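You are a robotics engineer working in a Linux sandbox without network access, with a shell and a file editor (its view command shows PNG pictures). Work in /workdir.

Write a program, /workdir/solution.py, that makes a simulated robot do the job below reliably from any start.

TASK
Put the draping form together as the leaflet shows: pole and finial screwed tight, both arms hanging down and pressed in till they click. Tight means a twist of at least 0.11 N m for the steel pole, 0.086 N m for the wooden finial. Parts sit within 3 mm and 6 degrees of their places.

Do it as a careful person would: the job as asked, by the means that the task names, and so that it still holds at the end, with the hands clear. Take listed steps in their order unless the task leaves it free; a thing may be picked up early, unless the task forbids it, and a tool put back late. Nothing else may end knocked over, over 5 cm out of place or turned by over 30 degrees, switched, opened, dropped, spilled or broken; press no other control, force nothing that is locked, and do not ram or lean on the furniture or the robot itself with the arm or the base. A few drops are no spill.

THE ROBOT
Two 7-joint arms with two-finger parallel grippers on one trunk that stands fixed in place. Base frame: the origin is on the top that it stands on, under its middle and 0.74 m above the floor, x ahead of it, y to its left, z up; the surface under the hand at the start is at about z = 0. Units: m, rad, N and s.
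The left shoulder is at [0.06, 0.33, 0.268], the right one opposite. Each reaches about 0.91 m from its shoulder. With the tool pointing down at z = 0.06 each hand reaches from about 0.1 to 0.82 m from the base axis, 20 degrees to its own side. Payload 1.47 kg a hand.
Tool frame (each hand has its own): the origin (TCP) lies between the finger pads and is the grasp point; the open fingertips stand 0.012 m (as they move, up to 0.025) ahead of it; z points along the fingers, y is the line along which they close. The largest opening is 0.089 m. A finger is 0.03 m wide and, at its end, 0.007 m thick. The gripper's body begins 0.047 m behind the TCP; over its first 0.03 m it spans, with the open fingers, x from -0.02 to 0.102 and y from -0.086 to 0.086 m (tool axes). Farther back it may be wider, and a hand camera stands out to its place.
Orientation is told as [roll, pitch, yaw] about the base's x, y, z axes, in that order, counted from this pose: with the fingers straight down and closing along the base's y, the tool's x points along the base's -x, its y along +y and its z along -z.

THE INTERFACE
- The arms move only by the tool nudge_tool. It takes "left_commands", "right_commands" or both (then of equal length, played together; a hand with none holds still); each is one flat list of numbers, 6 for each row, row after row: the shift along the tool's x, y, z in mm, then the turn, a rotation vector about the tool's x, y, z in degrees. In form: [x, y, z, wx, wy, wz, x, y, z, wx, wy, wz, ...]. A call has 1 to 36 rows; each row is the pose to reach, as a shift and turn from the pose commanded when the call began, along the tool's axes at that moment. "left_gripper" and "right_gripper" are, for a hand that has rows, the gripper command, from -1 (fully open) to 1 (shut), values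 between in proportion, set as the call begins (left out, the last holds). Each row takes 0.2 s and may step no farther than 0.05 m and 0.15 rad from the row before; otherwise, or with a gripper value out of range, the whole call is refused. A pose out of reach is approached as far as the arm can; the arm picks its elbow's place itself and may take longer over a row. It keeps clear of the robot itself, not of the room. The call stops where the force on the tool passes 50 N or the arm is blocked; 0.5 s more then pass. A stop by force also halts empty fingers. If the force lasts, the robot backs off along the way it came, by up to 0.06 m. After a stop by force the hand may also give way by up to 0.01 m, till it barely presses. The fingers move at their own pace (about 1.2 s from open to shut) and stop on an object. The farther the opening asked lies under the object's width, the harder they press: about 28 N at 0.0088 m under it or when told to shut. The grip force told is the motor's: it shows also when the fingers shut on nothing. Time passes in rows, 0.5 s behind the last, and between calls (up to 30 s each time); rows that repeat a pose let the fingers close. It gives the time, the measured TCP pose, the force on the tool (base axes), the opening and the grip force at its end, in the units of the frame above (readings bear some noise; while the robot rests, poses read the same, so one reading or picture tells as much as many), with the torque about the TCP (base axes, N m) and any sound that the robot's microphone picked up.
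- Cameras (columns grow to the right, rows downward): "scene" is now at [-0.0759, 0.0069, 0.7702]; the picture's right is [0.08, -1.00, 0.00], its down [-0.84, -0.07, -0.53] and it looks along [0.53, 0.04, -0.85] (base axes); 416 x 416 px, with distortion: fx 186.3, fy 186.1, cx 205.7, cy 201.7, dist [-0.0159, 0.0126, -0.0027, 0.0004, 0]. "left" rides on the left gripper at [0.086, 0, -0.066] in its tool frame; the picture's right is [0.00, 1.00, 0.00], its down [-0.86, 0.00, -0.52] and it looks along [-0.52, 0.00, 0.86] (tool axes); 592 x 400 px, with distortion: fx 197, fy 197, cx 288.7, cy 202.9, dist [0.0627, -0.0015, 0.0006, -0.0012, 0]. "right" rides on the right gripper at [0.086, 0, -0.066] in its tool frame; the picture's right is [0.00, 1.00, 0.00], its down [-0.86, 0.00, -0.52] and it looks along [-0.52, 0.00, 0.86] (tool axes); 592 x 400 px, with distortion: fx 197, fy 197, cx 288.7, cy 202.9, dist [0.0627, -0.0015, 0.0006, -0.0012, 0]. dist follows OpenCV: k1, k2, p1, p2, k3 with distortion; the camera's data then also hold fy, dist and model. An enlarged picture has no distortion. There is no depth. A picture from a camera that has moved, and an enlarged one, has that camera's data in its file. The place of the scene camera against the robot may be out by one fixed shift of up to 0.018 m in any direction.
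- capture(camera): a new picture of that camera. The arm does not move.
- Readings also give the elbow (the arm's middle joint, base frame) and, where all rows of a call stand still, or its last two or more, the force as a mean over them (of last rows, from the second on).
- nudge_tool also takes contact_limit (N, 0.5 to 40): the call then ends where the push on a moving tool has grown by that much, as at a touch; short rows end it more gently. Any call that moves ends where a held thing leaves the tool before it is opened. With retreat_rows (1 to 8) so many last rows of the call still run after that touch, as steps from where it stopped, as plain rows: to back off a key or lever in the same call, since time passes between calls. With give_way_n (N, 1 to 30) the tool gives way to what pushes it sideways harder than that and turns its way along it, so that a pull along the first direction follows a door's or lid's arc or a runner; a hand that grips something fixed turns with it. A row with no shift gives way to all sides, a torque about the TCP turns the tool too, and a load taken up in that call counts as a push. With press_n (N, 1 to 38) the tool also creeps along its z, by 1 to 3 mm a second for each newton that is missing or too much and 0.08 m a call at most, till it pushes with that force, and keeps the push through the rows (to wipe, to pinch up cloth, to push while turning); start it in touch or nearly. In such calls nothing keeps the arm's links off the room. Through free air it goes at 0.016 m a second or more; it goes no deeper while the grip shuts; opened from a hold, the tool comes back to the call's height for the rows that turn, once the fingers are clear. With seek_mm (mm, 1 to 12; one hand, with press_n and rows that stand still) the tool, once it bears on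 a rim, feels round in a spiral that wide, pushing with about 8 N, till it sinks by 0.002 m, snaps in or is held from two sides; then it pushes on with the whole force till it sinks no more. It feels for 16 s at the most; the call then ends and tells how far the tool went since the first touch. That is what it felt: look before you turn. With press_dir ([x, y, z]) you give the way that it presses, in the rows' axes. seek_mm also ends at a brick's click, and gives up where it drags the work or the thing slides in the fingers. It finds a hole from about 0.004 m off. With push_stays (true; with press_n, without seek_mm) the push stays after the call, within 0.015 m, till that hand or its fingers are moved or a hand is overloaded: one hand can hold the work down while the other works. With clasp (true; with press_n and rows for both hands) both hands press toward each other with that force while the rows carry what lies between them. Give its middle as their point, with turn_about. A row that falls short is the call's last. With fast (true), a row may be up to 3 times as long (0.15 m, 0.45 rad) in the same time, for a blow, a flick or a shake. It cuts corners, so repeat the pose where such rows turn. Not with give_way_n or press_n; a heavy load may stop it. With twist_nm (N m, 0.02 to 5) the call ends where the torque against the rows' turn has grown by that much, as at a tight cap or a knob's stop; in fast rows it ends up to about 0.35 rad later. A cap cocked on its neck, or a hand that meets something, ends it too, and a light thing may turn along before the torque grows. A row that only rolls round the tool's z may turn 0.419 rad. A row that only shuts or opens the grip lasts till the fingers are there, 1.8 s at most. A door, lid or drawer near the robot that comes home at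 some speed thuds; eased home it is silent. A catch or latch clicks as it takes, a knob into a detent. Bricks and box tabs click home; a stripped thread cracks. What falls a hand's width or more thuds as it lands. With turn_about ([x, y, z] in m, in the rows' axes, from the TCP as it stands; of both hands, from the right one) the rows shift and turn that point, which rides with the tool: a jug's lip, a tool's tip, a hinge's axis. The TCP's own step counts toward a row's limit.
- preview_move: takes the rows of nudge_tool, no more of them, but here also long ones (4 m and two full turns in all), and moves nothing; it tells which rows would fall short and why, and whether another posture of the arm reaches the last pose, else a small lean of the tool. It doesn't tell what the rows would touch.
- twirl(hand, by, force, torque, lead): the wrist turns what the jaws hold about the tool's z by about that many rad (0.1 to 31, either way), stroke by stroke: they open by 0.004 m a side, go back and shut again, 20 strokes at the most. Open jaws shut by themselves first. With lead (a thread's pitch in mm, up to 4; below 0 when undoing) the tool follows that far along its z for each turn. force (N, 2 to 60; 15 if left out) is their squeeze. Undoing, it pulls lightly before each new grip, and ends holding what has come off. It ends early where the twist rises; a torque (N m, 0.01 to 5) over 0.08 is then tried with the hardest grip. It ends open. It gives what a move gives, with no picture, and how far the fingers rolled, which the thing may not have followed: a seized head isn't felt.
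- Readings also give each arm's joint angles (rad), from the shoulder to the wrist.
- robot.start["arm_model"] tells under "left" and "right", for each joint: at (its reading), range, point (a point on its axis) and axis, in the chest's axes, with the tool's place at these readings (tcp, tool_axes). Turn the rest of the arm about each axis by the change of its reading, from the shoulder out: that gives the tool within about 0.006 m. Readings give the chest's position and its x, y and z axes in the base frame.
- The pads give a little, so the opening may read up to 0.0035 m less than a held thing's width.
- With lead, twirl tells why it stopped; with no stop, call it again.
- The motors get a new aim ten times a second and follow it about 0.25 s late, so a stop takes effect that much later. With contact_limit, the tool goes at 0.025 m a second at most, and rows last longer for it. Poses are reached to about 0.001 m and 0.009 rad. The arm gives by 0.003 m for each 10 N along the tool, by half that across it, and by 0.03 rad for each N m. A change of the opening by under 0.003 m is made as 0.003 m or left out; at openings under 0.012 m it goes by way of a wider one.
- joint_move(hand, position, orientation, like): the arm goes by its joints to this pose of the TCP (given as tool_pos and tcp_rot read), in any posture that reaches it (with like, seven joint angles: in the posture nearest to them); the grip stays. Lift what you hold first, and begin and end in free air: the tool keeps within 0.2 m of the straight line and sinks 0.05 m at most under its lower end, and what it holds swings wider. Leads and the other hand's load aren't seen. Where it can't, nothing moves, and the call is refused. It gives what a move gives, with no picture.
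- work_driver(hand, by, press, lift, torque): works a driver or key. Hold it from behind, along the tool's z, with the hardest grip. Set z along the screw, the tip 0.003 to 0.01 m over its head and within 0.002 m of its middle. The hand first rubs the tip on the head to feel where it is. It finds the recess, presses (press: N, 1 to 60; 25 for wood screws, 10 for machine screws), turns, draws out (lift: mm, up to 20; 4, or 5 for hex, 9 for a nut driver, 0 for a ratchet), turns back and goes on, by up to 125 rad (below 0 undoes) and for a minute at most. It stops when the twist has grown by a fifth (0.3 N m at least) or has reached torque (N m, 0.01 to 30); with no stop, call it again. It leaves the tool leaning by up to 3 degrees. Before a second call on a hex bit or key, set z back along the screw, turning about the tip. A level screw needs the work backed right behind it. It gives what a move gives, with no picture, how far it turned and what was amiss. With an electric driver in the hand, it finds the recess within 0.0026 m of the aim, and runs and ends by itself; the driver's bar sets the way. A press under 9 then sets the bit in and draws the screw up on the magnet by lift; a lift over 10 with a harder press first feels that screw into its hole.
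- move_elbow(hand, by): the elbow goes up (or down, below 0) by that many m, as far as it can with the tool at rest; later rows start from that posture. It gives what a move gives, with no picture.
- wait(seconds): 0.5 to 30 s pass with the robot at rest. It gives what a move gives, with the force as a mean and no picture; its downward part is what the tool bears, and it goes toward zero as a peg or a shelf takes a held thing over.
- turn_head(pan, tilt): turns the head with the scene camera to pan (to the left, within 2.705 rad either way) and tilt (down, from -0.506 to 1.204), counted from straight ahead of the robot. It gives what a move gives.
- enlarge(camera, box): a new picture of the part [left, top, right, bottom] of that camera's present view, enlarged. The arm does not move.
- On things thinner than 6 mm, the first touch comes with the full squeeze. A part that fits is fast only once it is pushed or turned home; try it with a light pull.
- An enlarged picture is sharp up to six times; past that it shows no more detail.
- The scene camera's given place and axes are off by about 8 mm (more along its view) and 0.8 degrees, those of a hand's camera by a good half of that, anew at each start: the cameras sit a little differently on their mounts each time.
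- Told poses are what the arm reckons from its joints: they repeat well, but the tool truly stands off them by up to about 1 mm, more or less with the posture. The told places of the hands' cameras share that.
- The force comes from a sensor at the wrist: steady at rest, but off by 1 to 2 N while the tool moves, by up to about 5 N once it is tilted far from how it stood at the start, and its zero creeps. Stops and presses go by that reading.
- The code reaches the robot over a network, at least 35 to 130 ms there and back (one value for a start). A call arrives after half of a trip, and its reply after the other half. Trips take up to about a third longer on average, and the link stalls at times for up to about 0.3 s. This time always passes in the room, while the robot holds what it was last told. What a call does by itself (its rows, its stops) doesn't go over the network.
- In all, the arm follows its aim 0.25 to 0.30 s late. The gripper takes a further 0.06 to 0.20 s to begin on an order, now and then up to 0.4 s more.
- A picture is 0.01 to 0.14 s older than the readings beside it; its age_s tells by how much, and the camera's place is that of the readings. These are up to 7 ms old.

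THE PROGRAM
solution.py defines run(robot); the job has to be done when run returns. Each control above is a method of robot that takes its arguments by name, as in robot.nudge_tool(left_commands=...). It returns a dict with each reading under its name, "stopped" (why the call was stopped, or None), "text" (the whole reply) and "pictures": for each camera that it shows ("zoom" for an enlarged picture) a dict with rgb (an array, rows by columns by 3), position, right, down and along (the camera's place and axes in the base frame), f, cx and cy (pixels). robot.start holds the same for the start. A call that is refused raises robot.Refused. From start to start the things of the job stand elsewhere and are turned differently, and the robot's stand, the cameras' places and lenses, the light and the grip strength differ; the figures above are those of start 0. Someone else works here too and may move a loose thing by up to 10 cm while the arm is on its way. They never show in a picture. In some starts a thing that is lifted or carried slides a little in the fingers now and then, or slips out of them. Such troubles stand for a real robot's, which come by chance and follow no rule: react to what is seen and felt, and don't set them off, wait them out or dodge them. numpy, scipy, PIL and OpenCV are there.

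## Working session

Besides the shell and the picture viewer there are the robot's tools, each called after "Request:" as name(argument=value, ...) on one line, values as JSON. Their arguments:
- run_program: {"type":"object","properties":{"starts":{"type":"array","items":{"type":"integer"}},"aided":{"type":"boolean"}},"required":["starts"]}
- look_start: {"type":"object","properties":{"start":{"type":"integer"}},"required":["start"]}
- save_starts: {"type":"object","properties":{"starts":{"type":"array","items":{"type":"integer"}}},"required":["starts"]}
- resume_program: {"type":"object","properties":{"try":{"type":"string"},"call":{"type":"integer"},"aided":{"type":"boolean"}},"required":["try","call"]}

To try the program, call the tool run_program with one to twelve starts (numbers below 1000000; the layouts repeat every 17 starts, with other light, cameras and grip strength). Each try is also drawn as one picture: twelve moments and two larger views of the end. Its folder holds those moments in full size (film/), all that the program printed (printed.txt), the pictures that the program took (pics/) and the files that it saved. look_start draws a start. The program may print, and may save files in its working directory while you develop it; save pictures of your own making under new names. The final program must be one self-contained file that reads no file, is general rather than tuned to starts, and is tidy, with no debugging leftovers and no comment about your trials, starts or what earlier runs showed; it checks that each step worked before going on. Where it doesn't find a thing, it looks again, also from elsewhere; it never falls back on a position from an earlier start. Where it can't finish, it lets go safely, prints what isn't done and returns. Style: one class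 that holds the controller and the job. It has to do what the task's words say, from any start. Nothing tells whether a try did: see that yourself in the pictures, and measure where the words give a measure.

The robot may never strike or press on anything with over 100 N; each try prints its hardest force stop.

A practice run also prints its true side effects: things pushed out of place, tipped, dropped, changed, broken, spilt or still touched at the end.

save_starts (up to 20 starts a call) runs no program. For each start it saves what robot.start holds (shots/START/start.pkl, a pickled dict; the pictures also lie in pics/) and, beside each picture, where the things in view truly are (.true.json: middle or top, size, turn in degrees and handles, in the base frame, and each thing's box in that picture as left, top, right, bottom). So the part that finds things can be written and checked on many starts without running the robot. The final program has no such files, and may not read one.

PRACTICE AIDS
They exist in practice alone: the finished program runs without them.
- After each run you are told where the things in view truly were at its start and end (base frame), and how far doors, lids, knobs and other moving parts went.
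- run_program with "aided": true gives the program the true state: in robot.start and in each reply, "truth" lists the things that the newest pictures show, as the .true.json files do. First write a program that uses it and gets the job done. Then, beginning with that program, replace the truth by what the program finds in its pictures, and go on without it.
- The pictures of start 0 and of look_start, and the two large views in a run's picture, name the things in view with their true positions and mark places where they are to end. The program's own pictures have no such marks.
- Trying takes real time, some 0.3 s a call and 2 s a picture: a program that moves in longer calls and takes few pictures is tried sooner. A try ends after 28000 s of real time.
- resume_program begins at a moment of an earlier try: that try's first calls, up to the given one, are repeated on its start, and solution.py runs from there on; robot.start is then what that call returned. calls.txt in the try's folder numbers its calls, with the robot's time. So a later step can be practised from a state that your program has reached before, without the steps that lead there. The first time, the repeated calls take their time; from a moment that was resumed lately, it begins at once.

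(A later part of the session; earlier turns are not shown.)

```bash
cd /workdir; cat src/30_vision.py
```

```text
    # ---- Pictures ----

    def view_of(self, camera, picture):
        """A picture without distortion, with the camera's pose and the state of both hands."""
        fx, fy = picture['f'], picture.get('fy', picture['f'])
        lens = np.array([[fx, 0, picture['cx']], [0, fy, picture['cy']], [0, 0, 1]])
        rgb = np.asarray(picture['rgb'])
        if picture.get('dist') is not None:
            rgb = cv2.undistort(rgb, lens, np.array(picture['dist'], float))
        return SimpleNamespace(
            camera=camera, rgb=rgb, lens=lens, told=frame(picture['position'], picture['along'], picture['down']),
            tools={hand: self.tool(hand) for hand in HANDS}, openings={hand: self.opening(hand) for hand in HANDS},
            balls=self.robot_balls(camera))

    def robot_balls(self, camera):
        """Centres and radii of the balls round as much of the robot as can block this camera's view."""
        balls = [self.standing_balls(hand, balls=HAND_BALLS[:0 if hand == camera else None]) for hand in HANDS]
        balls.append((np.array([(0, 0, .04), (.03, 0, .09), (-.01, 0, .14)]), np.array([.058, .045, .04])))
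        return [np.concatenate(field) for field in zip(*balls)]

    def capture(self, camera):
        self.lenses[camera] = self.call('capture', camera=camera)['pictures'][camera]
        return self.view_of(camera, self.lenses[camera])

    def eye(self, view):
        return view.told @ self.mounts[view.camera]

    @staticmethod
    def pixels(lens, points):
        """Where points given in the camera's frame appear."""
        return (points @ lens.T)[..., :2] / np.maximum(points[..., 2:], 1e-4)

    def zoom(self, camera, points, margin=0.008):
        """An enlarged picture that holds these points."""
        start = self.lenses[camera]
        told = (frame(start['position'], start['along'], start['down']) if camera == 'scene'
                else self.tool(camera) @ HAND_CAMERA)
        seen = place(inverse(told @ self.mounts[camera]), np.reshape(points, (-1, 3)))
        spots = start['f'] * seen[:, :2] / np.maximum(seen[:, 2:], 0.01) + (start['cx'], start['cy'])
        size = np.array(np.shape(start['rgb'])[1::-1])
        span = np.ptp(spots, axis=0) + 2 * margin * start['f'] / max(seen[:, 2].mean(), 0.05)
        half = size * np.clip((span / size).max(), 1 / 6, 0.9) / 2
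        middle = np.clip((spots.min(axis=0) + spots.max(axis=0)) / 2, half, size - half)
        corners = np.rint(np.r_[middle - half, middle + half]).astype(int).tolist()
        return self.view_of(camera, self.call('enlarge', camera=camera, box=corners)['pictures']['zoom'])

    def panorama(self, camera, points, scale):
        """A picture that holds these points, enlarged by the scale and pieced together from as many tiles as that takes."""
        whole = self.capture(camera)
        size = np.array(whole.rgb.shape[1::-1])
        spots = self.pixels(whole.lens, place(inverse(self.eye(whole)), points))
        low, high = np.clip([spots.min(axis=0), spots.max(axis=0)], 0, size).astype(int)
        lens = np.diag([scale, scale, 1.0]) @ (whole.lens - np.outer((*low, 0), Z))
        canvas = tuple(((high - low) * scale).astype(int).tolist())
        rgb = cv2.warpPerspective(whole.rgb, lens @ inverse(whole.lens), canvas)
        tile = (size / scale).astype(int)
        counts = np.ceil((high - low) / (tile - 3)).astype(int)
        for left in np.linspace(low[0], high[0] - tile[0], counts[0]):
            for top in np.linspace(low[1], high[1] - tile[1], counts[1]):
                corner = np.clip((left, top), 0, size - tile).astype(int)
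                piece = self.view_of(camera, self.call(
                    'enlarge', camera=camera, box=np.r_[corner, corner + tile].tolist())['pictures']['zoom'])
                warp = lens @ whole.told[:3, :3].T @ piece.told[:3, :3] @ inverse(piece.lens)
                cv2.warpPerspective(piece.rgb, warp, canvas, rgb, borderMode=cv2.BORDER_TRANSPARENT)
        whole.rgb, whole.lens = rgb, lens
        return whole

    # ---- Fitting shapes to pictures ----

    @staticmethod
    def hidden(points, triangles, slack=0.8 * MM):
        """Which points, given in the camera's frame, lie behind one of the triangles."""
        first, second, third = triangles.transpose(1, 0, 2)
        sides = np.stack([np.cross(first, second), np.cross(second, third), np.cross(third, first)])
        volume = (sides[0] * third).sum(axis=1)
        sides, volume = sides[:, volume < -1e-14], volume[volume < -1e-14]
        ranges = np.linalg.norm(points, axis=1, keepdims=True)
        shares = (points / ranges) @ sides.transpose(0, 2, 1)
        return ((shares.max(axis=0) < 0) & (shares.sum(axis=0) * (ranges - slack) < volume)).any(axis=1)

    def behind_robot(self, view, points):
        """Which points, given in the camera's frame, lie behind the robot's arms."""
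        centres = place(inverse(self.eye(view)), view.balls[0])
        ranges = np.linalg.norm(points, axis=1, keepdims=True)
        along = (points / ranges) @ centres.T
        return (((centres ** 2).sum(axis=1) - along ** 2 < view.balls[1] ** 2) & (along > 0) & (along < ranges)).any(axis=1)

    def outline(self, view, skin, pose, screens=(), spacing=5):
        """Points along the visible edges of a skin whose pose is given in the camera's frame.

        Gives the edge and the share along it for each point, and the edge's normal in the picture."""
        edges = skin.edges
        sight = place(inverse(pose), np.zeros(3)) - edges[:, :2].mean(axis=1)
        facing = np.einsum('eka,ea->ek', edges[:, 2:], unit(sight))
        ends = place(pose, edges[:, :2])
        chosen = np.flatnonzero(((facing[:, 0] * facing[:, 1] < 0) | (skin.sharp & (facing.min(axis=1) > 0.12)))
                                & (ends[:, :, 2].min(axis=1) > 0.02))
        spots = self.pixels(view.lens, ends[chosen])
        lengths = np.minimum(np.linalg.norm(spots[:, 1] - spots[:, 0], axis=1), 2000)
        marks = np.arange(spacing / 2, lengths.sum(), spacing)
        index = np.searchsorted(np.cumsum(lengths), marks)
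        edge, share = chosen[index], 1 - (np.cumsum(lengths)[index] - marks) / lengths[index]
        normals = unit(spots[index, 1] - spots[index, 0])[:, ::-1] * (1, -1)
        points = ends[edge, 0] + share[:, None] * (ends[edge, 1] - ends[edge, 0])
        at = self.pixels(view.lens, points)
        keep = np.flatnonzero(((at > 4) & (at < np.array(view.rgb.shape[1::-1]) - 5)).all(axis=1))
        keep = keep[~self.hidden(points[keep], np.concatenate([place(pose, skin.triangles), *screens]))
                    & ~self.behind_robot(view, points[keep])]
        return edge[keep], share[keep], normals[keep]

    @staticmethod
    def slopes(view, blur):
        """The picture's colour gradients at one scale."""
        cache = view.__dict__.setdefault('slopes', {})
        if blur not in cache:
            smooth = cv2.GaussianBlur(np.sqrt(view.rgb.astype(np.float32)), (0, 0), blur)
            cache[blur] = [cv2.Sobel(smooth, cv2.CV_32F, 1 - axis, axis, scale=blur / 8) for axis in range(2)]
        return cache[blur]

    def contrast(self, view, spots, normals, blur):
        """How sharply the colour changes along the normals at these places (points by tries by 2)."""
        spots = spots.astype(np.float32)
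        across, down = (cv2.remap(slope, spots[..., 0], spots[..., 1], cv2.INTER_LINEAR)
                        for slope in self.slopes(view, blur))
        return np.linalg.norm(across * normals[:, None, :1] + down * normals[:, None, 1:], axis=2)

    def find_edges(self, view, spots, normals, reach):
        """For each place, the way along its normal to the best edge within reach, and that edge's weight."""
        steps = np.arange(-reach - 1, reach + 1.1, 0.5)
        strength = self.contrast(view, spots[:, None] + steps[:, None] * normals[:, None], normals,
                                 1.0 if reach < 8 else 1.6)
        left, middle, right = strength[:, :-2], strength[:, 1:-1], strength[:, 2:]
        merit = np.sqrt(middle) * ((middle >= left) & (middle > right)) * np.exp(-(steps[1:-1] / reach) ** 2)
        pick = np.arange(len(spots)), merit.argmax(axis=1)
        offset = 0.25 * (right - left)[pick] / np.maximum((2 * middle - left - right)[pick], 1e-6)
        weight = np.clip((middle[pick] - 0.05) / 0.15, 0, 1) * (merit[pick] > 0)
        return steps[1:-1][pick[1]] + np.clip(offset, -0.25, 0.25), weight

    def screens(self, view, without=()):
        """Triangles, in the camera's frame, of both grippers and of all known things but those named."""
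        inward = inverse(self.eye(view))
        loads = {load[0]: view.tools[hand] @ load[1] for hand, load in self.held.items() if load}
        triangles = [place(inward @ pose, self.kind(name).skin.triangles)
                     for name, pose in {**self.things, **loads}.items() if pose is not None and name not in without]
        for hand in HANDS:
            half, tip = view.openings[hand] / 2 / MM, fingertip_reach(view.openings[hand]) / MM
            skins = [slab((-23, -52, -160), (23, 52, -46))] + [
                slab(low, high, turn(Z * angle)) for angle in (0, np.pi) for low, high in (
                    ((-16.5, half - 1, tip - 45), (16.5, half + 8.5, tip + 1.2)),
                    ((-16.5, half, tip - 45), (16.5, half + 16, tip - 8)),
                    ((-15, half * 0.4, -60), (15, half + 30, tip - 40)))]
            triangles.append(place(inward @ view.tools[hand], joined(*skins).triangles))
        return triangles

    def guess(self, name, pose, spread, hand=None, pivot=None):
        """A thing to be fitted. Its pose is in the base frame, or in the tool frame of the hand that holds it.

        The spread tells how far it may be off: along the pivot's axes in mm, and about them in degrees."""
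        kind = self.kind(name)
        return SimpleNamespace(names=[name], skin=kind.skin, pose=pose, hand=hand, score=0.0, worst=0.0, count=0,
                               credit=1.0, spread=np.array(spread) * np.repeat((MM, DEG), 3),
                               pivot=shift(place(pose, kind.middle)) if pivot is None else pivot)

    def joint_guess(self, things, spread):
        """Several things, given with their poses, to be fitted as one; the guess has the pose of the first."""
        name, pose = next(iter(things.items()))
        guess = self.guess(name, pose, spread)
        guess.names = list(things)
        guess.skin = joined(*[moved(self.kind(name).skin, inverse(pose) @ things[name]) for name in things])
        return guess

    def fit(self, views, guesses, reaches=(14, 8, 4, 2.5), camera=None):
        """Moves the guesses, and the named camera on its mount, until their outlines lie on the pictures' edges.

        Each guess gets its new pose and, as its score, the share of its outline that has an edge under it;
        worst is that share in the picture that agrees least."""
        spread = np.concatenate([guess.spread for guess in guesses]
                                + [np.repeat((5 * MM, 0.6 * DEG), 3) * (camera is not None)])
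        free = np.flatnonzero(spread > 0)
        state = np.zeros(len(free))
        screens = [self.screens(view, [name for guess in guesses for name in guess.names]) for view in views]

        def unpack(state):
            full = np.zeros(len(spread))
            full[free] = state * spread[free]
            moves = [shift(move[:3]) @ turn(move[3:]) for move in full.reshape(-1, 6)]
            poses = [guess.pivot @ move @ inverse(guess.pivot) @ guess.pose for guess, move in zip(guesses, moves)]
            inward = [inverse(self.eye(view) @ moves[-1] if view.camera == camera else self.eye(view)) for view in views]
            return poses, moves[-1], [[eye @ (view.tools[guess.hand] @ pose if guess.hand else pose)
                                       for guess, pose in zip(guesses, poses)] for view, eye in zip(views, inward)]

        def misses(state):
            seen = unpack(state)[2]
            return np.concatenate([(self.pixels(views[v].lens, place(seen[v][g], points)) * normals).sum(axis=1) - goal
                                   for v, g, points, normals, goal in marks])

        for reach in reaches:
            marks, weights = [], []
            for v, (view, poses) in enumerate(zip(views, unpack(state)[2])):
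                bodies = [place(pose, guess.skin.triangles) for guess, pose in zip(guesses, poses)]
                for g, guess in enumerate(guesses):
                    others = bodies[:g] + bodies[g + 1:] + screens[v]
                    edge, share, normals = self.outline(view, guess.skin, poses[g], others)
                    if len(edge):
                        ends = guess.skin.edges[edge]
                        points = ends[:, 0] + share[:, None] * (ends[:, 1] - ends[:, 0])
                        spots = self.pixels(view.lens, place(poses[g], points))
                        offset, weight = self.find_edges(view, spots, normals, reach)
                        marks.append((v, g, points, normals, (spots * normals).sum(axis=1) + offset))
                        weights.append(weight)
            if not marks:
                return
            weights = np.concatenate(weights)
            for _ in range(4):
                miss = misses(state)
                jacobian = np.array([misses(state + 1e-3 * step) - miss for step in np.eye(len(free))]).T / 1e-3
                trust = 0.2 * weights / (1 + (miss / (0.3 * reach)) ** 2) ** 2
                state -= np.linalg.solve(jacobian.T @ (trust[:, None] * jacobian) + np.eye(len(free)),
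                                         jacobian.T @ (trust * miss) + state)
        hits = np.split(weights * (np.abs(misses(state)) < 1.5), np.cumsum([len(mark[2]) for mark in marks])[:-1])
        poses, mount, _ = unpack(state)
        for g, guess in enumerate(guesses):
            own = [part for part, mark in zip(hits, marks) if mark[1] == g]
            guess.pose, guess.count = poses[g], sum(map(len, own))
            guess.score = sum(map(np.sum, own)) / max(guess.count, 1)
            guess.worst = min([part.mean() for part in own if len(part) > 20], default=guess.score)
        if camera is not None:
            self.mounts[camera] = self.mounts[camera] @ mount

    def best_fit(self, views, guesses, reaches=(20, 14, 8, 4, 2.5)):
        """Fits rival guesses one by one and gives the one that the most edges speak for."""
        for guess in guesses:
            self.fit(views, [guess], reaches)
        return max(guesses, key=self.support)

    @staticmethod
    def support(guess):
        return guess.credit * guess.count * (guess.score - 0.35)

    def best_roll(self, views, guess, lead):
        """A fitted guess for an arm, or one rolled about its limb if that has this lead in support."""
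        limbs = [guess.pose @ LIMB @ turn(Z * angle) for angle in np.arange(0, 360, 6) * DEG]
        rolled = [self.guess(guess.names[0], limb @ inverse(LIMB), (1, 1, 1, .5, .5, 4), guess.hand, limb)
                  for limb in limbs]
        rival = self.best_fit(views, rolled, (14, 8, 4, 2.5))
        self.note('roll', self.support(guess), self.support(rival), rotation_vector(inverse(guess.pose @ LIMB) @ rival.pose @ LIMB) / DEG)
        return rival if self.support(rival) > self.support(guess) + lead else guess

    def polish(self, views, guess):
        """Fits a guess closely. An arm looks much the same on whichever side it lies, and the torso from the back
        much as from the front, so all of these are tried."""
        turns = [(turn(Z * angle), 1) for angle in (0, np.pi)[:1 + (guess.names[0] == 'torso')]]
        if guess.names[0].startswith('arm'):
            roll = bearing((guess.pose @ LIMB)[2, :2] * (-1, 1))
            turns = [(LIMB @ turn(Z * (side * DEG - roll)) @ inverse(LIMB), 1 if abs(side) < 90 else 0.87)
                     for side in (-90, -40, -25, 25, 40, 90)]
        rivals = [SimpleNamespace(**{**vars(guess), 'pose': guess.pose @ change, 'credit': credit})
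                  for change, credit in turns]
        return self.best_fit(views, rivals, (30, 20, 14, 8, 4, 2.5))

    # ---- Looking ----

    @staticmethod
    def lookouts(target, distances, elevations, azimuths, rolls=(0, np.pi)):
        """Tool poses from which the hand's camera faces the target."""
        poses = []
        for distance in distances:
            for elevation in elevations:
                for azimuth in azimuths:
                    along = heading(azimuth) * np.cos(elevation) - Z * np.sin(elevation)
                    up = heading(azimuth) * np.sin(elevation) + Z * np.cos(elevation)
                    camera = frame(target - distance * along, along, up)
                    poses += [camera @ turn(Z * roll) @ inverse(HAND_CAMERA) for roll in rolls]
        return np.array(poses)

    def obstruction(self, hand, tools, target, radius, ignoring=()):
        """For each tool pose, how much stands between the hand's camera and a ball round the target."""
        eyes = (tools @ HAND_CAMERA)[:, :3, 3]
        shares = np.linspace(0.05, 0.97, 20)
        points = eyes[:, None] + shares[:, None] * (target - eyes)[:, None]
        scenery = self.scenery()
        clear = self.distances(points, scenery)[:, :, ~np.isin(scenery.names, ('table', 'unseen', *ignoring))].min(axis=2)
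        balls = self.hand_balls(self.opening(OTHER[hand]))[0]
        centres, radii, _ = self.arm_balls(OTHER[hand], self.joints(OTHER[hand])[None], balls)
        clear = np.minimum(clear, (self.gaps(points, centres[0]) - radii).min(axis=2))
        return np.where(clear.min(axis=1) > 0, np.maximum(1 - clear / (radius * shares), 0).sum(axis=1), np.inf)

    def move_camera(self, hand, target, radius, lookouts, ignoring, penalties=0):
        """Takes the hand's camera to the best of the lookouts; tells whether any was within reach."""
        penalties = penalties + 8 * self.obstruction(hand, lookouts, target, min(radius / 2, 0.03), ignoring)
        lookouts, penalties = lookouts[np.isfinite(penalties)], penalties[np.isfinite(penalties)]
        if not len(lookouts) or self.go_to_best(hand, lookouts[:, None], [self.situation(hand)], penalties) is None:
            return False
        self.rest(hand)
        return True

    def look_at(self, hand, target, radius, *choices):
        """The hand's picture of a target from the best of some lookouts, or None."""
        return self.zoom(hand, target, radius) if self.move_camera(hand, target, radius, *choices) else None

    def look_from_near(self, target, size, margin, ignoring, across=None, elevations=(45, 60, 75)):
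        """A free hand's picture of a target, or None; with across, from about a quarter turn round from that view."""
        lookouts = self.lookouts(target, (size + 0.17, size + 0.25, size + 0.36), np.array(elevations) * DEG, AROUND)
        eyes = lookouts @ HAND_CAMERA
        penalties = 8 * np.linalg.norm(eyes[:, :3, 3] - target, axis=1)
        if across is not None:
            penalties += 8 * (eyes[:, :3, 2] @ across.told[:3, 2]) ** 2
        for hand in sorted(HANDS, key=lambda hand: np.linalg.norm(self.arms[hand].points[0] - target)):
            if self.held[hand] is None:
                self.park(OTHER[hand])
                view = self.look_at(hand, target, size + margin, lookouts, ignoring, penalties)
                if view is not None:
                    return view
        return None

    def calibrate(self, hand):
        """Finds how the hand's camera really sits on its mount, from pictures of the foot all round."""
        self.park(OTHER[hand])
        target, views = place(self.things['foot'], (0, 0, .02)), []
        for distance, elevation, azimuth in ((.24, 65, 0), (.24, 65, 90), (.24, 65, 180), (.24, 65, 270),
                                             (.19, 30, 300), (.19, 30, 60), (.15, 50, 180)):
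            lookouts = self.lookouts(target, [distance], [elevation * DEG, (elevation + 12) * DEG],
                                     (azimuth + np.arange(-40, 41, 10)) * DEG, rolls=[0])
            views.append(self.look_at(hand, target, .08, lookouts, ['foot']))
        views = [view for view in views if view is not None]
        self.mounts[hand] = np.eye(4)
        foot = self.guess('foot', self.things['foot'], (8, 8, .2, 0, 0, 0))
        self.fit(views, [foot], (40, 30, 20, 14, 8, 4, 2.5), camera=hand)
        self.note('calibrated', hand, len(views), foot.score, foot.pose[:3, 3], self.mounts[hand][:3, 3] / MM, rotation_vector(self.mounts[hand]) / DEG)
        if foot.score < 0.6 or len(views) < 3:
            self.mounts[hand] = np.eye(4)
            raise Setback(f'the {hand} camera could not be checked against the foot')
        self.things['foot'] = foot.pose
```

View /workdir/runs/054_start110/film.png

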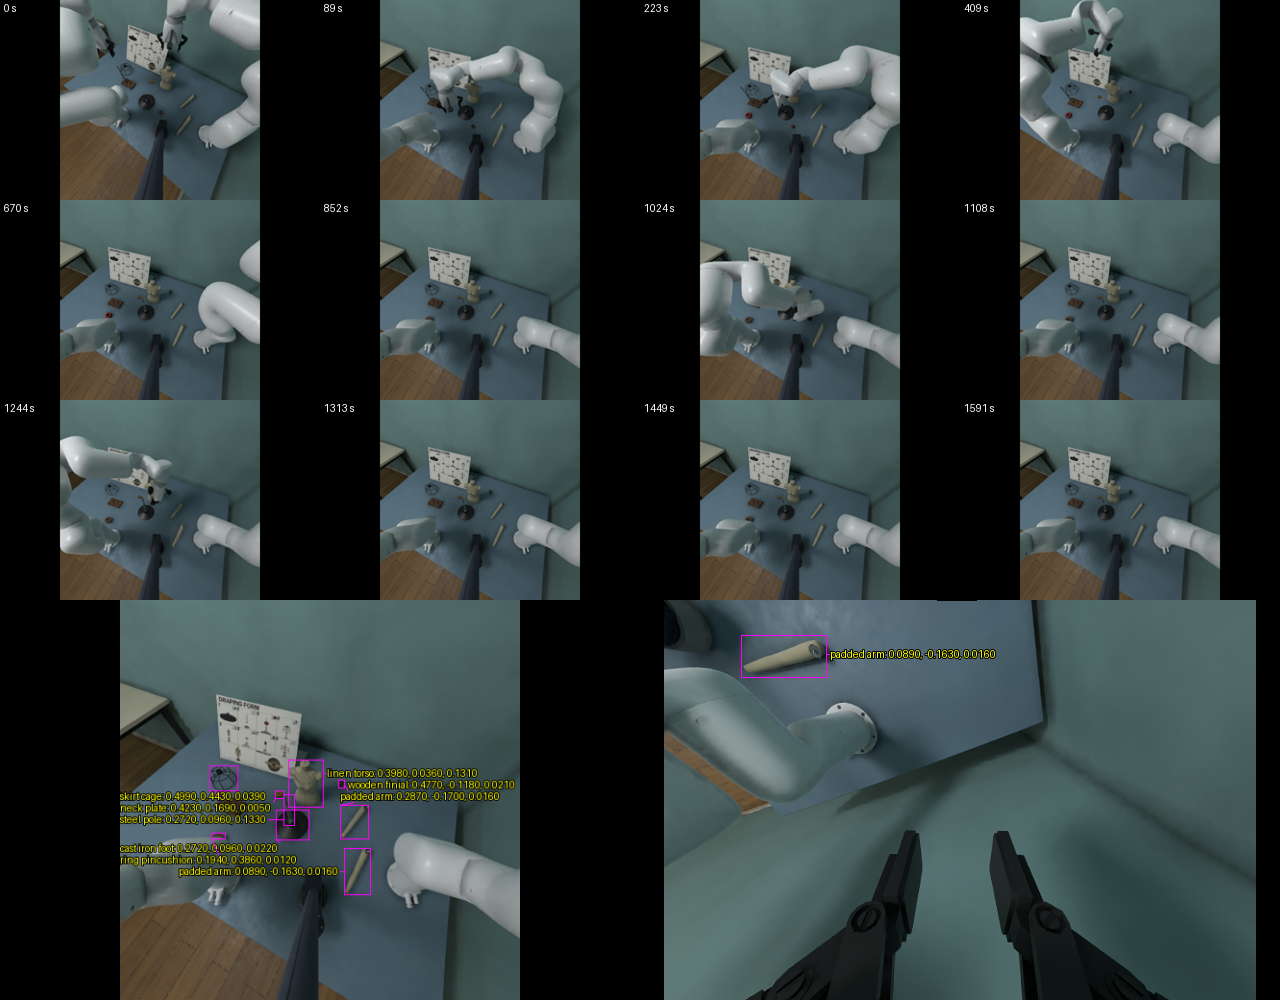

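```bash
cd /workdir; cat src/40_handling.py
```

```text
    # ---- Taking and setting down ----

    def holder(self, name):
        return next((hand for hand in HANDS if self.held[hand] and self.held[hand][0] == name), None)

    def park(self, hand, avoid=None):
        """Takes a hand up to its own side, clear of any balls to avoid; a load is kept as level as it is."""
        spots = np.array([(.2, .56, .5), (.27, .5, .5), (.33, .42, .52), (.3, .33, .56), (.05, .64, .5), (-.12, .6, .5)])
        spots[:, 1] *= np.sign(self.arms[hand].points[0, 1])
        situation = self.situation(hand)
        if avoid is not None:
            situation.other = np.vstack([situation.other[0], avoid[0]]), np.r_[situation.other[1], avoid[1] + 0.01]
        if (np.linalg.norm(self.tool(hand)[:3, 3] - spots, axis=1).min() > 0.01
                or self.room(situation, self.joints(hand)[None])[0] < -0.005):
            attitude = shift(-self.tool(hand)[:3, 3]) @ self.tool(hand) if self.held[hand] else FINGERS_DOWN
            tracks = [[shift(spot) @ turn(Z * angle) @ attitude] for spot in spots for angle in AROUND[::3]]
            index = self.go_to_best(hand, tracks, [situation], np.repeat(np.arange(len(spots)), 8))
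            if index is None and avoid is not None:
                self.park(hand)

    def descents(self, hand, tools, top, touching, **changes):
        """Tracks that come straight down to these tool poses from a height, and their situations."""
        heights = np.linspace(top, 0, int(top / 0.05) + 2)
        close = self.situation(hand, touching=(*touching, 'table'), **changes)
        return (np.array([[shift(0, 0, height) @ tool for height in heights] for tool in tools]),
                [self.situation(hand, **changes)] + [close] * (len(heights) - 1))

    def pick_plan(self, hand, name, grip, **changes):
        tracks, situations = self.descents(hand, self.things[name] @ grip.tools, self.lift(name), [name],
                                           opening=grip.width + PLAY, load=None, **changes)
        return (np.concatenate([tracks] + [move @ tracks[:, -1:] for move in grip.moves], axis=1),
                situations + situations[-1:] * len(grip.moves))

    def lift(self, name):
        """How far a thing has to be lifted to come free; a cage that has fallen round the pole has to clear its tip."""
        round_pole = name == 'cage' and np.linalg.norm((self.things[name] - self.things['foot'])[:2, 3]) < 0.065
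        return 0.25 if round_pole else 0.075

    def pick_options(self, name, grips, **changes):
        """The hands and grips that can take a thing, each with its cost, the cheapest first."""
        options = [(grip.penalty + self.rate(hand, *self.pick_plan(hand, name, grip, other=None, **changes))[1].min(),
                    hand, grip) for hand in HANDS for grip in grips]
        return sorted((option for option in options if np.isfinite(option[0])), key=lambda option: option[0])

    def seat(self, name):
        """Where a part of the stack belongs."""
        base, height, _ = SEATS[name]
        return self.things[base] @ shift(0, 0, height)

    def seat_plan(self, hand, name, hold, turns=AROUND, **changes):
        """Tracks that lower a part, held at the pose hold in the tool frame, onto its seat."""
        tools = [self.seat(name) @ turn(Z * angle) @ inverse(hold) for angle in turns]
        top = SEATS[name][2] + (0.09 if name == 'cage' else 0.035)
        return self.descents(hand, tools, top, self.form, load=(name, hold), things={name: None}, **changes)

    def choose_grip(self, name, grips, onward):
        """The hand and the grip that can best take a thing and go on by the plan that onward makes for them, or None."""
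        best, choice = np.inf, None
        for cost, hand, grip in self.pick_options(name, grips)[:24]:
            if cost < best - 0.5:
                plan = onward(hand, inverse(grip.tools[0]), opening=grip.width + PLAY, other=None)
                cost += self.rate(hand, *plan)[1].min()
                self.note('  option', name, hand, cost)
                if cost < best:
                    best, choice = cost, (hand, grip)
        return choice

    def bed(self, name, height=None):
        """A pose for grips that goes with a loose thing, but not with a roll or spin that makes no difference."""
        pose = self.things[name] @ LIMB if name.startswith('arm') else self.things[name]
        if height is None and abs(pose[2, 2]) > 0.9:
            return shift(pose[:3, 3]) if name == 'torso' else pose
        height = height or (TIPPING[name][0] if name in TIPPING else -0.075)
        return shift(place(pose, height * Z)) @ turn(Z * bearing(pose[:3, 2]))

    def straddle(self, hand, name, grip):
        """Puts the open fingers round a thing, after a last look at it."""
        self.set_opening(hand, grip.width + PLAY)
        index = self.approach(hand, *self.pick_plan(hand, name, grip))
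        if index is None:
            raise Setback(f'the {name} is out of reach')
        views, grasp = [], inverse(self.bed(name)) @ self.things[name] @ grip.tools[index]
        for height in (0.075, 0.035):
            self.glide(hand, shift(0, 0, height) @ self.bed(name) @ grasp, rest=1)
            views.append(self.zoom(hand, place(self.things[name], self.kind(name).points), 0.014))
            if not self.refit(name, views):
                raise Setback(f'the {name} is not where it was')
        goal = self.bed(name) @ grasp
        self.glide(hand, shift(0, 0, 0.03) @ goal)
        self.glide(hand, goal, step=0.005, rest=1, contact_limit=5)
        if self.tool(hand)[2, 3] > goal[2, 3] + 0.002:
            self.shunned[hand].append(self.joints(hand))
            raise Setback(f'the fingers were held up on their way to the {name}')
        self.steer(hand, (0, 0, 0), goal[:3, 3], 0.8 * MM)

    def clasp(self, hand, name, pose, width, excess=0.0055):
        """Shuts the fingers on a thing of about this width, which then is the hand's load."""
        self.set_opening(hand, 0)
        self.note('closed', name, self.opening(hand), self.now[hand + '_finger_force'], self.force(hand))
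        if not -0.0055 < self.opening(hand) - width < excess:
            raise Setback(f'the fingers did not close on the {name} as they should')
        self.held[hand], self.girths[hand] = (name, inverse(self.tool(hand)) @ pose), self.opening(hand)

    def take(self, hand, name, grip):
        lift = self.lift(name)
        self.straddle(hand, name, grip)
        self.clasp(hand, name, self.things[name], grip.width)
        self.things[name] = None
        self.slide(hand, lift * Z, step=0.01, rest=1)
        self.look_at_load(hand)

    def refit(self, name, views):
        """Corrects a thing's pose by close pictures; tells whether they show it there."""
        spread = {'finial': (5, 5, 1, 3, 3, 8), 'pole': (5, 5, 1, 0, 0, 2)}.get(
            name, (5, 5, .2, 0, 0, 4 * (self.kind(name).period > 0)))
        pose = self.things[name]
        guess = self.loose_guess(name, pose) if name.startswith('arm') else self.guess(name, pose, spread)
        guess = self.polish(views, guess)
        self.note('close look', name, guess.score, guess.worst, guess.count, (guess.pose - self.things[name])[:3, 3] / MM)
        if guess.worst > 0.42:
            self.things[name] = guess.pose
        return guess.worst > 0.42

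    def load_pose(self, hand):
        return self.tool(hand) @ self.held[hand][1]

    def load_guess(self, hand, hold=None):
        """A guess for a load; it is free in the ways in which it can shift between the pads."""
        name, hold = self.held[hand][0], self.held[hand][1] if hold is None else hold
        if name.startswith('arm'):
            along = place(inverse(hold @ LIMB), (0, 0, .012))[2]
            return self.guess(name, hold, (1.5, 1, 1.5, 1.5, 1.5, 5), hand=hand, pivot=hold @ LIMB @ shift(0, 0, along))
        if name == 'finial':
            return self.guess(name, hold, (1.5, .5, 1.5, 5, 2, 0), hand=hand,
                              pivot=frame(place(hold, .023 * Z), hold[:3, 2], Y))
        return self.guess(name, hold, (2, .7, 2, .5, 2, .5), hand=hand, pivot=shift(0, 0, .012))

    def slips(self, hand, slides, swings):
        """Guesses for a load that has slid down by these ways and swung between the pads by these angles."""
        name, hold = self.held[hand]
        pivot, down = self.load_guess(hand).pivot, unit(-self.tool(hand)[2, :3] * (1, 0, 1))
        axis, swivels = Y @ pivot[:3, :3], (0, -12, 12) if name == 'finial' else [0]
        return [self.load_guess(hand, shift(down * slide) @ pivot @ turn(axis * swing * DEG) @ turn(X * swivel * DEG)
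                                @ inverse(pivot) @ hold) for slide in slides for swing in swings for swivel in swivels]

    def look_at_load(self, hand):
        """Measures how the load sits in the fingers; it may have slid or swung between them."""
        name = self.held[hand][0]
        kind = self.kind(name)
        view = self.zoom(hand, place(self.load_pose(hand), kind.points), 0.014)
        load = self.best_fit([view], self.slips(hand, (0, .004), [0]))
        if load.score < (0.8 if name == 'finial' else 0.6):
            wide = self.zoom(hand, place(self.load_pose(hand), kind.points), 0.014 + 0.5 * kind.radius)
            rival = self.best_fit([wide], self.slips(hand, (0, .008), range(-48, 49, 8 if kind.radius > 0.04 else 16)))
            self.fit([self.zoom(hand, place(self.tool(hand) @ rival.pose, kind.points), 0.014)], [rival])
            load = rival if rival.score > load.score + 0.08 else load
        self.note('load', name, load.score, load.count, (load.pose - self.held[hand][1])[:3, 3] / MM, rotation_vector(load.pose @ inverse(self.held[hand][1])) / DEG)
        if load.score < 0.3:
            raise Setback(f'the {name} cannot be seen in the fingers')
        self.held[hand] = name, load.pose

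    def form_guess(self, spread):
        """All that is put together so far, as one thing to be fitted."""
        return self.joint_guess({name: self.things[name] for name in self.form}, spread)

    def move_form(self, foot):
        change = foot @ inverse(self.things['foot'])
        self.things.update({name: change @ self.things[name] for name in self.form})

    def form_points(self):
        return np.concatenate([place(self.things[name], self.kind(name).points) for name in self.form])

    def look_at_form(self, hand):
        form = self.form_guess((4, 4, .2, 0, 0, 0))
        self.fit([self.zoom(hand, self.form_points())], [form], (30, 20, 14, 8, 4, 2.5))
        self.note('form', form.score, form.count, (form.pose - self.things['foot'])[:3, 3] / MM)
        if form.score < 0.4:
            raise Setback('the form is not where it was')
        self.move_form(form.pose)

    def line_up(self, hand, views):
        """Measures the load and what it goes on in the same pictures."""
        name = self.held[hand][0]
        on_torso = 'torso' in self.form
        load = self.load_guess(hand)
        base = self.upper_guess((1, 1, .5, 1, 1, 3)) if on_torso else self.form_guess((1.5, 1.5, .3, 0, 0, 0))
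        self.fit(views[:1], [base], (30, 20, 14, 8))
        self.fit(views, [load, base], (20, 14, 8, 4, 2.5))
        self.note('line up', name, load.score, load.count, (load.pose - self.held[hand][1])[:3, 3] / MM, base.score, base.count, (base.pose - self.things[base.names[0]])[:3, 3] / MM)
        if min(base.score, load.score) < 0.3:
            raise Setback(f'the {name} cannot be lined up with the form')
        self.held[hand] = name, load.pose
        (self.move_upper if on_torso else self.move_form)(base.pose)

    def gap(self, hand):
        """How high the load is over its seat."""
        return self.load_pose(hand)[2, 3] - self.seat(self.held[hand][0])[2, 3]

    def mouth(self, hand):
        """The point of the load that meets the pole or the stud first, in the load's own frame."""
        return Z * (0.062 if self.held[hand][0] == 'cage' else 0)

    def upright(self, hand, spot):
        """The tool's pose that has the load standing upright at a spot."""
        return frame(spot, Z, self.load_pose(hand)[:3, 1]) @ inverse(self.held[hand][1])

    def hover(self, hand, height, aside=np.zeros(3)):
        """Brings the load upright over its seat, at this height."""
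        name, hold = self.held[hand]
        target = place(self.seat(name), height * Z) + aside
        self.glide(hand, self.upright(hand, target), step=0.01, rest=1)
        self.steer(hand, place(hold, self.mouth(hand)), target + self.mouth(hand))

    def lower(self, hand, height, aside):
        """Lowers the load along its seat's axis to this height over the seat; tells whether it was held up."""
        name, mouth = self.held[hand][0], self.mouth(hand)
        way = place(self.seat(name), mouth + height * Z) + aside - place(self.load_pose(hand), mouth)
        way[:2] *= 0.7
        stopped = self.slide(hand, way, step=0.003, rest=2, contact_limit=7)['stopped']
        return bool(stopped) or self.gap(hand) > height + 0.0015

    def feel_down(self, hand, low, play):
        """Lowers the load to within the play of a height. It eases away from what presses on it sideways,
        and where it is held up it sees whether the load has slid in the fingers, and tries a little to each side."""
        unloaded, aside, centre, misses, looked = self.force(hand), np.zeros(3), np.zeros(3), 0, False
        phase, deepest = self.random.uniform(0, 2 * np.pi), self.gap(hand)
        for _ in range(30):
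            height = max(self.gap(hand) - 0.02, low)
            held_up = self.lower(hand, height, aside)
            push = (self.force(hand) - unloaded) * (1, 1, 0)
            self.note('lowered', self.held[hand][0], held_up, self.gap(hand) / MM, self.force(hand) - unloaded, aside[:2] / MM, (self.load_pose(hand) - self.seat(self.held[hand][0]))[:2, 3] / MM)
            if held_up and not looked and 0 < self.gap(hand) - low - play < 0.004:
                self.look_at_load(hand)
                looked = True
            if self.gap(hand) < low + play and (held_up or height == low):
                return
            if self.gap(hand) < deepest - 0.004:
                deepest, centre, misses = self.gap(hand), aside, 0
            if np.linalg.norm(push) > 1.5:
                aside = np.clip(aside + unit(push) * (0.3 + 0.15 * np.linalg.norm(push)) * MM, -5 * MM, 5 * MM)
            elif held_up and misses < 6:
                aside, misses = centre + 2.2 * MM * heading(phase + AROUND[[0, 12, 4, 16, 8, 20]][misses]), misses + 1
                self.slide(hand, 2 * MM * Z)
                self.hover(hand, self.gap(hand), aside)
            elif held_up:
                break
        raise Setback(f'the {self.held[hand][0]} did not go down on to its seat')

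    def let_go(self, hand, rise):
        name = self.held[hand][0]
        self.things[name], self.held[hand] = self.load_pose(hand), None
        self.set_opening(hand, self.opening(hand) + PLAY + 0.002)
        self.slide(hand, rise * Z, rest=1)

    def resting(self, name, pose, spot):
        """The thing turned as in this pose, lying on the table with its middle over a spot."""
        kind = self.kind(name)
        return shift(*(spot[:2] - place(pose, kind.middle)[:2]), -place(pose, kind.points)[:, 2].min()) @ pose

    def fallen(self, name, pose):
        """Where to look first for a thing that was lost at this pose."""
        kind = self.kind(name)
        rest = max(kind.rests, key=lambda rest: rest[2, :3] @ pose[2, :3])
        return self.resting(name, turn(Z * (bearing(pose[:3, 0]) - bearing(rest[:3, 0]))) @ rest, place(pose, kind.middle))

    def free_spots(self, name, start, count=6):
        """Places on the table with much room round them, also once the form stands; the nearer to the start the better."""
        spots = np.array([(x, y, 0.02) for x in np.arange(.18, .62, .03) for y in np.arange(-.42, .43, .03)])
        scenery = self.scenery({name: None, 'outline': self.things['foot']})
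        tall = self.distances(spots + 0.12 * Z, scenery)[:, scenery.names != 'table'].min(axis=1)
        low = self.distances(spots, scenery)[:, scenery.names != 'table'].min(axis=1)
        bases = np.min([np.linalg.norm((spots - arm.points[0])[:, :2], axis=1) for arm in self.arms.values()], axis=0)
        ways = np.linalg.norm((spots - start)[:, :2], axis=1)
        merit = np.minimum(low, 0.12) + np.minimum(tall, 0.16) + np.minimum(bases, 0.3) - 0.1 * ways
        merit -= 0.5 * np.maximum(np.linalg.norm(spots - self.things['foot'][:3, 3], axis=1) - 0.27, 0)
        merit[(low < 0.045) | (ways < 0.06) | ~self.on_table(spots, 0.14)] = -np.inf
        chosen = []
        while len(chosen) < count and np.isfinite(merit.max()):
            chosen.append(spots[merit.argmax()])
            merit[np.linalg.norm(spots - chosen[-1], axis=1) < 0.09] = -np.inf
        return chosen

    @staticmethod
    def above_table(tool, width):
        """Whether the corners of the pads stay off the table."""
        corners = [(x, y * (width / 2 + 0.007), fingertip_reach(width)) for x in (-.015, .015) for y in (-1, 1)]
        return place(tool, corners)[:, 2].min() > 1.4 * MM

    def landing_plan(self, hand, name, hold, rests, spots, **changes):
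        """Tracks that set a load down on one of the spots, in one of the attitudes of rests."""
        if not self.kind(name).period:
            hold = frame(hold[:3, 3], hold[:3, 2], Y)
        rests = [rest for rest in rests
                 if self.above_table(self.resting(name, rest, Z) @ inverse(hold), changes['opening'])]
        tools = [self.resting(name, turn(Z * angle) @ rest, spot) @ inverse(hold)
                 for rest in rests for spot in spots for angle in AROUND[::2]]
        tracks, situations = self.descents(hand, tools, 0.06, [], load=(name, hold), things={name: None}, **changes)
        return tracks.reshape(-1, len(situations), 4, 4), situations

    def put_down(self, hand, rests):
        """Sets the load down on a free spot, in one of the attitudes of rests; the more upright the better."""
        name, hold = self.held[hand]
        tracks, situations = self.landing_plan(hand, name, hold, rests, self.free_spots(name, self.load_pose(hand)[:3, 3]),
                                               opening=self.opening(hand) + PLAY)
        index = self.approach(hand, tracks, situations, 4 * np.arccos(np.clip(tracks[:, -1, 2] @ hold[:, 2], -1, 1)))
        if index is None:
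            raise Setback(f'no place was found for the {name}')
        self.glide(hand, shift(0, 0, 0.02) @ tracks[index][-1], rest=1)
        self.land(hand)

    def land(self, hand):
        """Lowers a load that hangs just over the table till it rests, and lets it go."""
        name = self.held[hand][0]
        kind = self.kind(name)
        self.look_at_load(hand)
        if self.load_pose(hand)[2, 2] > 0.9:
            self.glide(hand, self.upright(hand, self.load_pose(hand)[:3, 3]), rest=1)
        self.slide(hand, -Z * (place(self.load_pose(hand), kind.points)[:, 2].min() + 0.5 * MM),
                   step=0.003, rest=1, contact_limit=4)
        self.note('set down', name, place(self.load_pose(hand), kind.points)[:, 2].min() / MM, self.force(hand), self.load_pose(hand)[:3, 2])
        self.let_go(hand, 0.06)
        if not self.refit(name, [self.zoom(hand, place(self.things[name], kind.points), 0.014)]):
            self.inspect(name)

    def relocate(self, name, grips, rests):
        """Moves a thing to a free spot, into one of the attitudes of rests; tells whether any of the grips allowed that."""
        spots = self.free_spots(name, self.things[name][:3, 3])
        lying = self.resting(name, self.things[name], Z)
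        choice = self.choose_grip(
            name, [grip for grip in grips if self.above_table(lying @ grip.tools[0], grip.width)],
            lambda hand, hold, **changes: self.landing_plan(hand, name, hold, rests, spots, **changes))
        if choice is not None:
            self.take(choice[0], name, choice[1])
            self.put_down(choice[0], rests)
        return choice is not None

    def side_grips(self, name, leans, change=0, where=None, moves=()):
        """Grips across a part that lies on its side, for a hand that then tips it up by the change, in degrees."""
        pose, (height, width, depth) = self.things[name], where or TIPPING[name]
        ends_low = abs(change - angle_between(pose[:3, 2], Z) / DEG) > 15
        grips = []
        for lean in leans:
            aside = np.clip((abs(lean) - abs(lean - change) * ends_low) / 50, -1, 1) * 0.006
            penalty = abs(lean - change / 2 * (name == 'finial')) / 30
            grips += [grip(0, width, depth, side * (lean + 1e-3), offset, [np.pi * (side < 0)],
                           penalty + 150 * abs(offset - aside), at=inverse(pose) @ self.bed(name, height), moves=moves)
                      for side in (1, -1) for offset in (aside, -0.01, 0.01)]
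        return grips

    def way_out(self, name, length):
        """The shift of this length that best takes a part into the open; a round one on its side has to roll."""
        pose = self.things[name]
        axis = (pose @ LIMB if name.startswith('arm') else pose)[:3, 2]
        angles = AROUND if abs(axis[2]) > 0.9 or name == 'torso' else bearing(axis) + AROUND[[6, 18]]
        ways = length * np.array([heading(angle) for angle in angles])
        points = place(pose, self.kind(name).samples) + (ways[:, None] * np.array([.25, .5, 1])[:, None])[:, :, None]
        rooms = np.min([self.distances(points, self.scenery({name: None}))[..., :-1].min(axis=-1)]
                       + [np.linalg.norm((points - arm.points[0])[..., :2], axis=-1) / 2 - 0.05
                          for arm in self.arms.values()], axis=0)
        return ways[np.log(np.clip(rooms + 0.015, 0.001, 0.14)).sum(axis=(1, 2)).argmax()]

    def rake_out(self, name):
        """Straddles a part above its middle, clear of what lies beside it, and rakes it across the table into the open."""
        way = self.way_out(name, 0.07 if name == 'torso' else 0.04)
        straddling = (.095, .077, -.008) if name == 'torso' else (*TIPPING[name][:2], -.0035)
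        for _, hand, grip in self.pick_options(name, self.side_grips(name, [0], where=straddling, moves=[shift(way)]))[:1]:
            self.straddle(hand, name, grip)
            self.slide(hand, way, step=0.005, rest=3, contact_limit=10 if name == 'torso' else 5)
            self.slide(hand, 0.075 * Z, rest=1)
            self.things[name] = shift(0.8 * way) @ self.things[name]
            self.inspect(name)
            return True
        return self.draw_out(name)

    def draw_out(self, name):
        """Sets the shut fingertips on a low part that they cannot get round, and draws it some way into the open."""
        points, way = place(self.things[name], self.kind(name).points), self.way_out(name, 0.028)
        middle = self.bed(name)[:3, 3] if name.startswith('arm') else place(self.things[name], self.kind(name).middle)
        tools = grip(0.008, 0, 0, turns=bearing(way) + AROUND[::12], at=shift(middle)).tools
        for hand in sorted(HANDS, key=lambda hand: np.linalg.norm(self.arms[hand].points[0] - middle)):
            if points[:, 2].max() < 0.045 and self.held[hand] is None:
                self.set_opening(hand, 0)
                index = self.approach(hand, *self.descents(hand, tools, 0.08, [name, *THINGS]))
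                if index is not None:
                    self.glide(hand, shift(0, 0, 0.03) @ tools[index], rest=1)
                    self.slide(hand, -0.039 * Z, step=0.003, contact_limit=3)
                    self.note('touch', self.tool(hand)[2, 3] - fingertip_reach(0), middle, self.force(hand))
                    self.slide(hand, way, step=0.002, press_n=5)
                    self.note('drawn', self.tool(hand)[2, 3] - fingertip_reach(0), self.force(hand))
                    self.slide(hand, 0.075 * Z, rest=1)
                    self.things[name] = shift(0.6 * way) @ self.things[name]
                    self.inspect(name)
                    return True
        return False

    def raise_torso(self):
        """Swings the lying torso up by its neck, its base resting on the table; tells whether that could be done."""
        lying, grips = self.things['torso'], []
        hinge = unit(np.cross(lying[:3, 2], Z)) * angle_between(lying[:3, 2], Z)
        for end in (0.04, 0.12, 0.2):
            poses = [self.resting('torso', turn(share * hinge) @ lying, place(lying, Z * (0.13 + share * (end - 0.13))))
                     for share in np.linspace(0, 1, 9)[1:]]
            moves = [pose @ inverse(lying) for pose in poses + [shift(0, 0, 0.015) @ poses[-1]]]
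            grips += self.side_grips('torso', range(15, 80, 15), 90, moves=moves)
        for _, hand, grip in self.pick_options('torso', grips)[:1]:
            self.straddle(hand, 'torso', grip)
            self.clasp(hand, 'torso', self.things['torso'], grip.width)
            self.things['torso'], start = None, self.aims[hand]
            for move in grip.moves:
                self.glide(hand, move @ start, step=0.01)
                self.note('raising', self.force(hand), self.opening(hand))
            self.rest(hand)
            self.land(hand)
            return True
        return False

    def turn_over(self, name):
        """Picks up a disc that lies upside down and passes it to the other hand, which sets it down the right way up."""
        picking, taking = TURNOVERS[name]
        for _, giver, _ in self.pick_options(name, [picking])[:1]:
            self.take(giver, name, picking)
            hold = self.held[giver][1]
            self.held[giver] = name, frame(hold[:3, 3], hold[:3, 2], Y)
            self.hand_over(giver, taking)
            self.put_down(OTHER[giver], tipped(0))

    def stand_up(self, name):
        """Tips a part that lies on its side upright, in as many regrasps as that takes; tells whether it stands."""
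        tilts = [angle_between(rest[:3, 2], Z) / DEG for rest in self.kind(name).rests]
        for _ in range(6):
            tilt = angle_between(self.things[name][:3, 2], Z) / DEG
            self.note('tilt', name, tilt)
            if tilt < 15 or name not in TIPPING:
                break
            if name == 'torso':
                if not (self.raise_torso() or self.rake_out(name)):
                    break
                continue
            if tilt > 165 and name in TURNOVERS:
                self.turn_over(name)
                continue
            goal, now = max(other for other in tilts if other < tilt - 15), min(tilts, key=lambda other: abs(other - tilt))
            if not (self.relocate(name, self.side_grips(name, range(0, 61, 10), tilt - goal),
                                  tipped(goal, -goal)[:1 + (goal > 0)])
                    or self.relocate(name, self.side_grips(name, range(-45, 46, 15)), tipped(now, -now))
                    or self.rake_out(name)):
                break
        return self.things[name][2, 2] > 0.96
```

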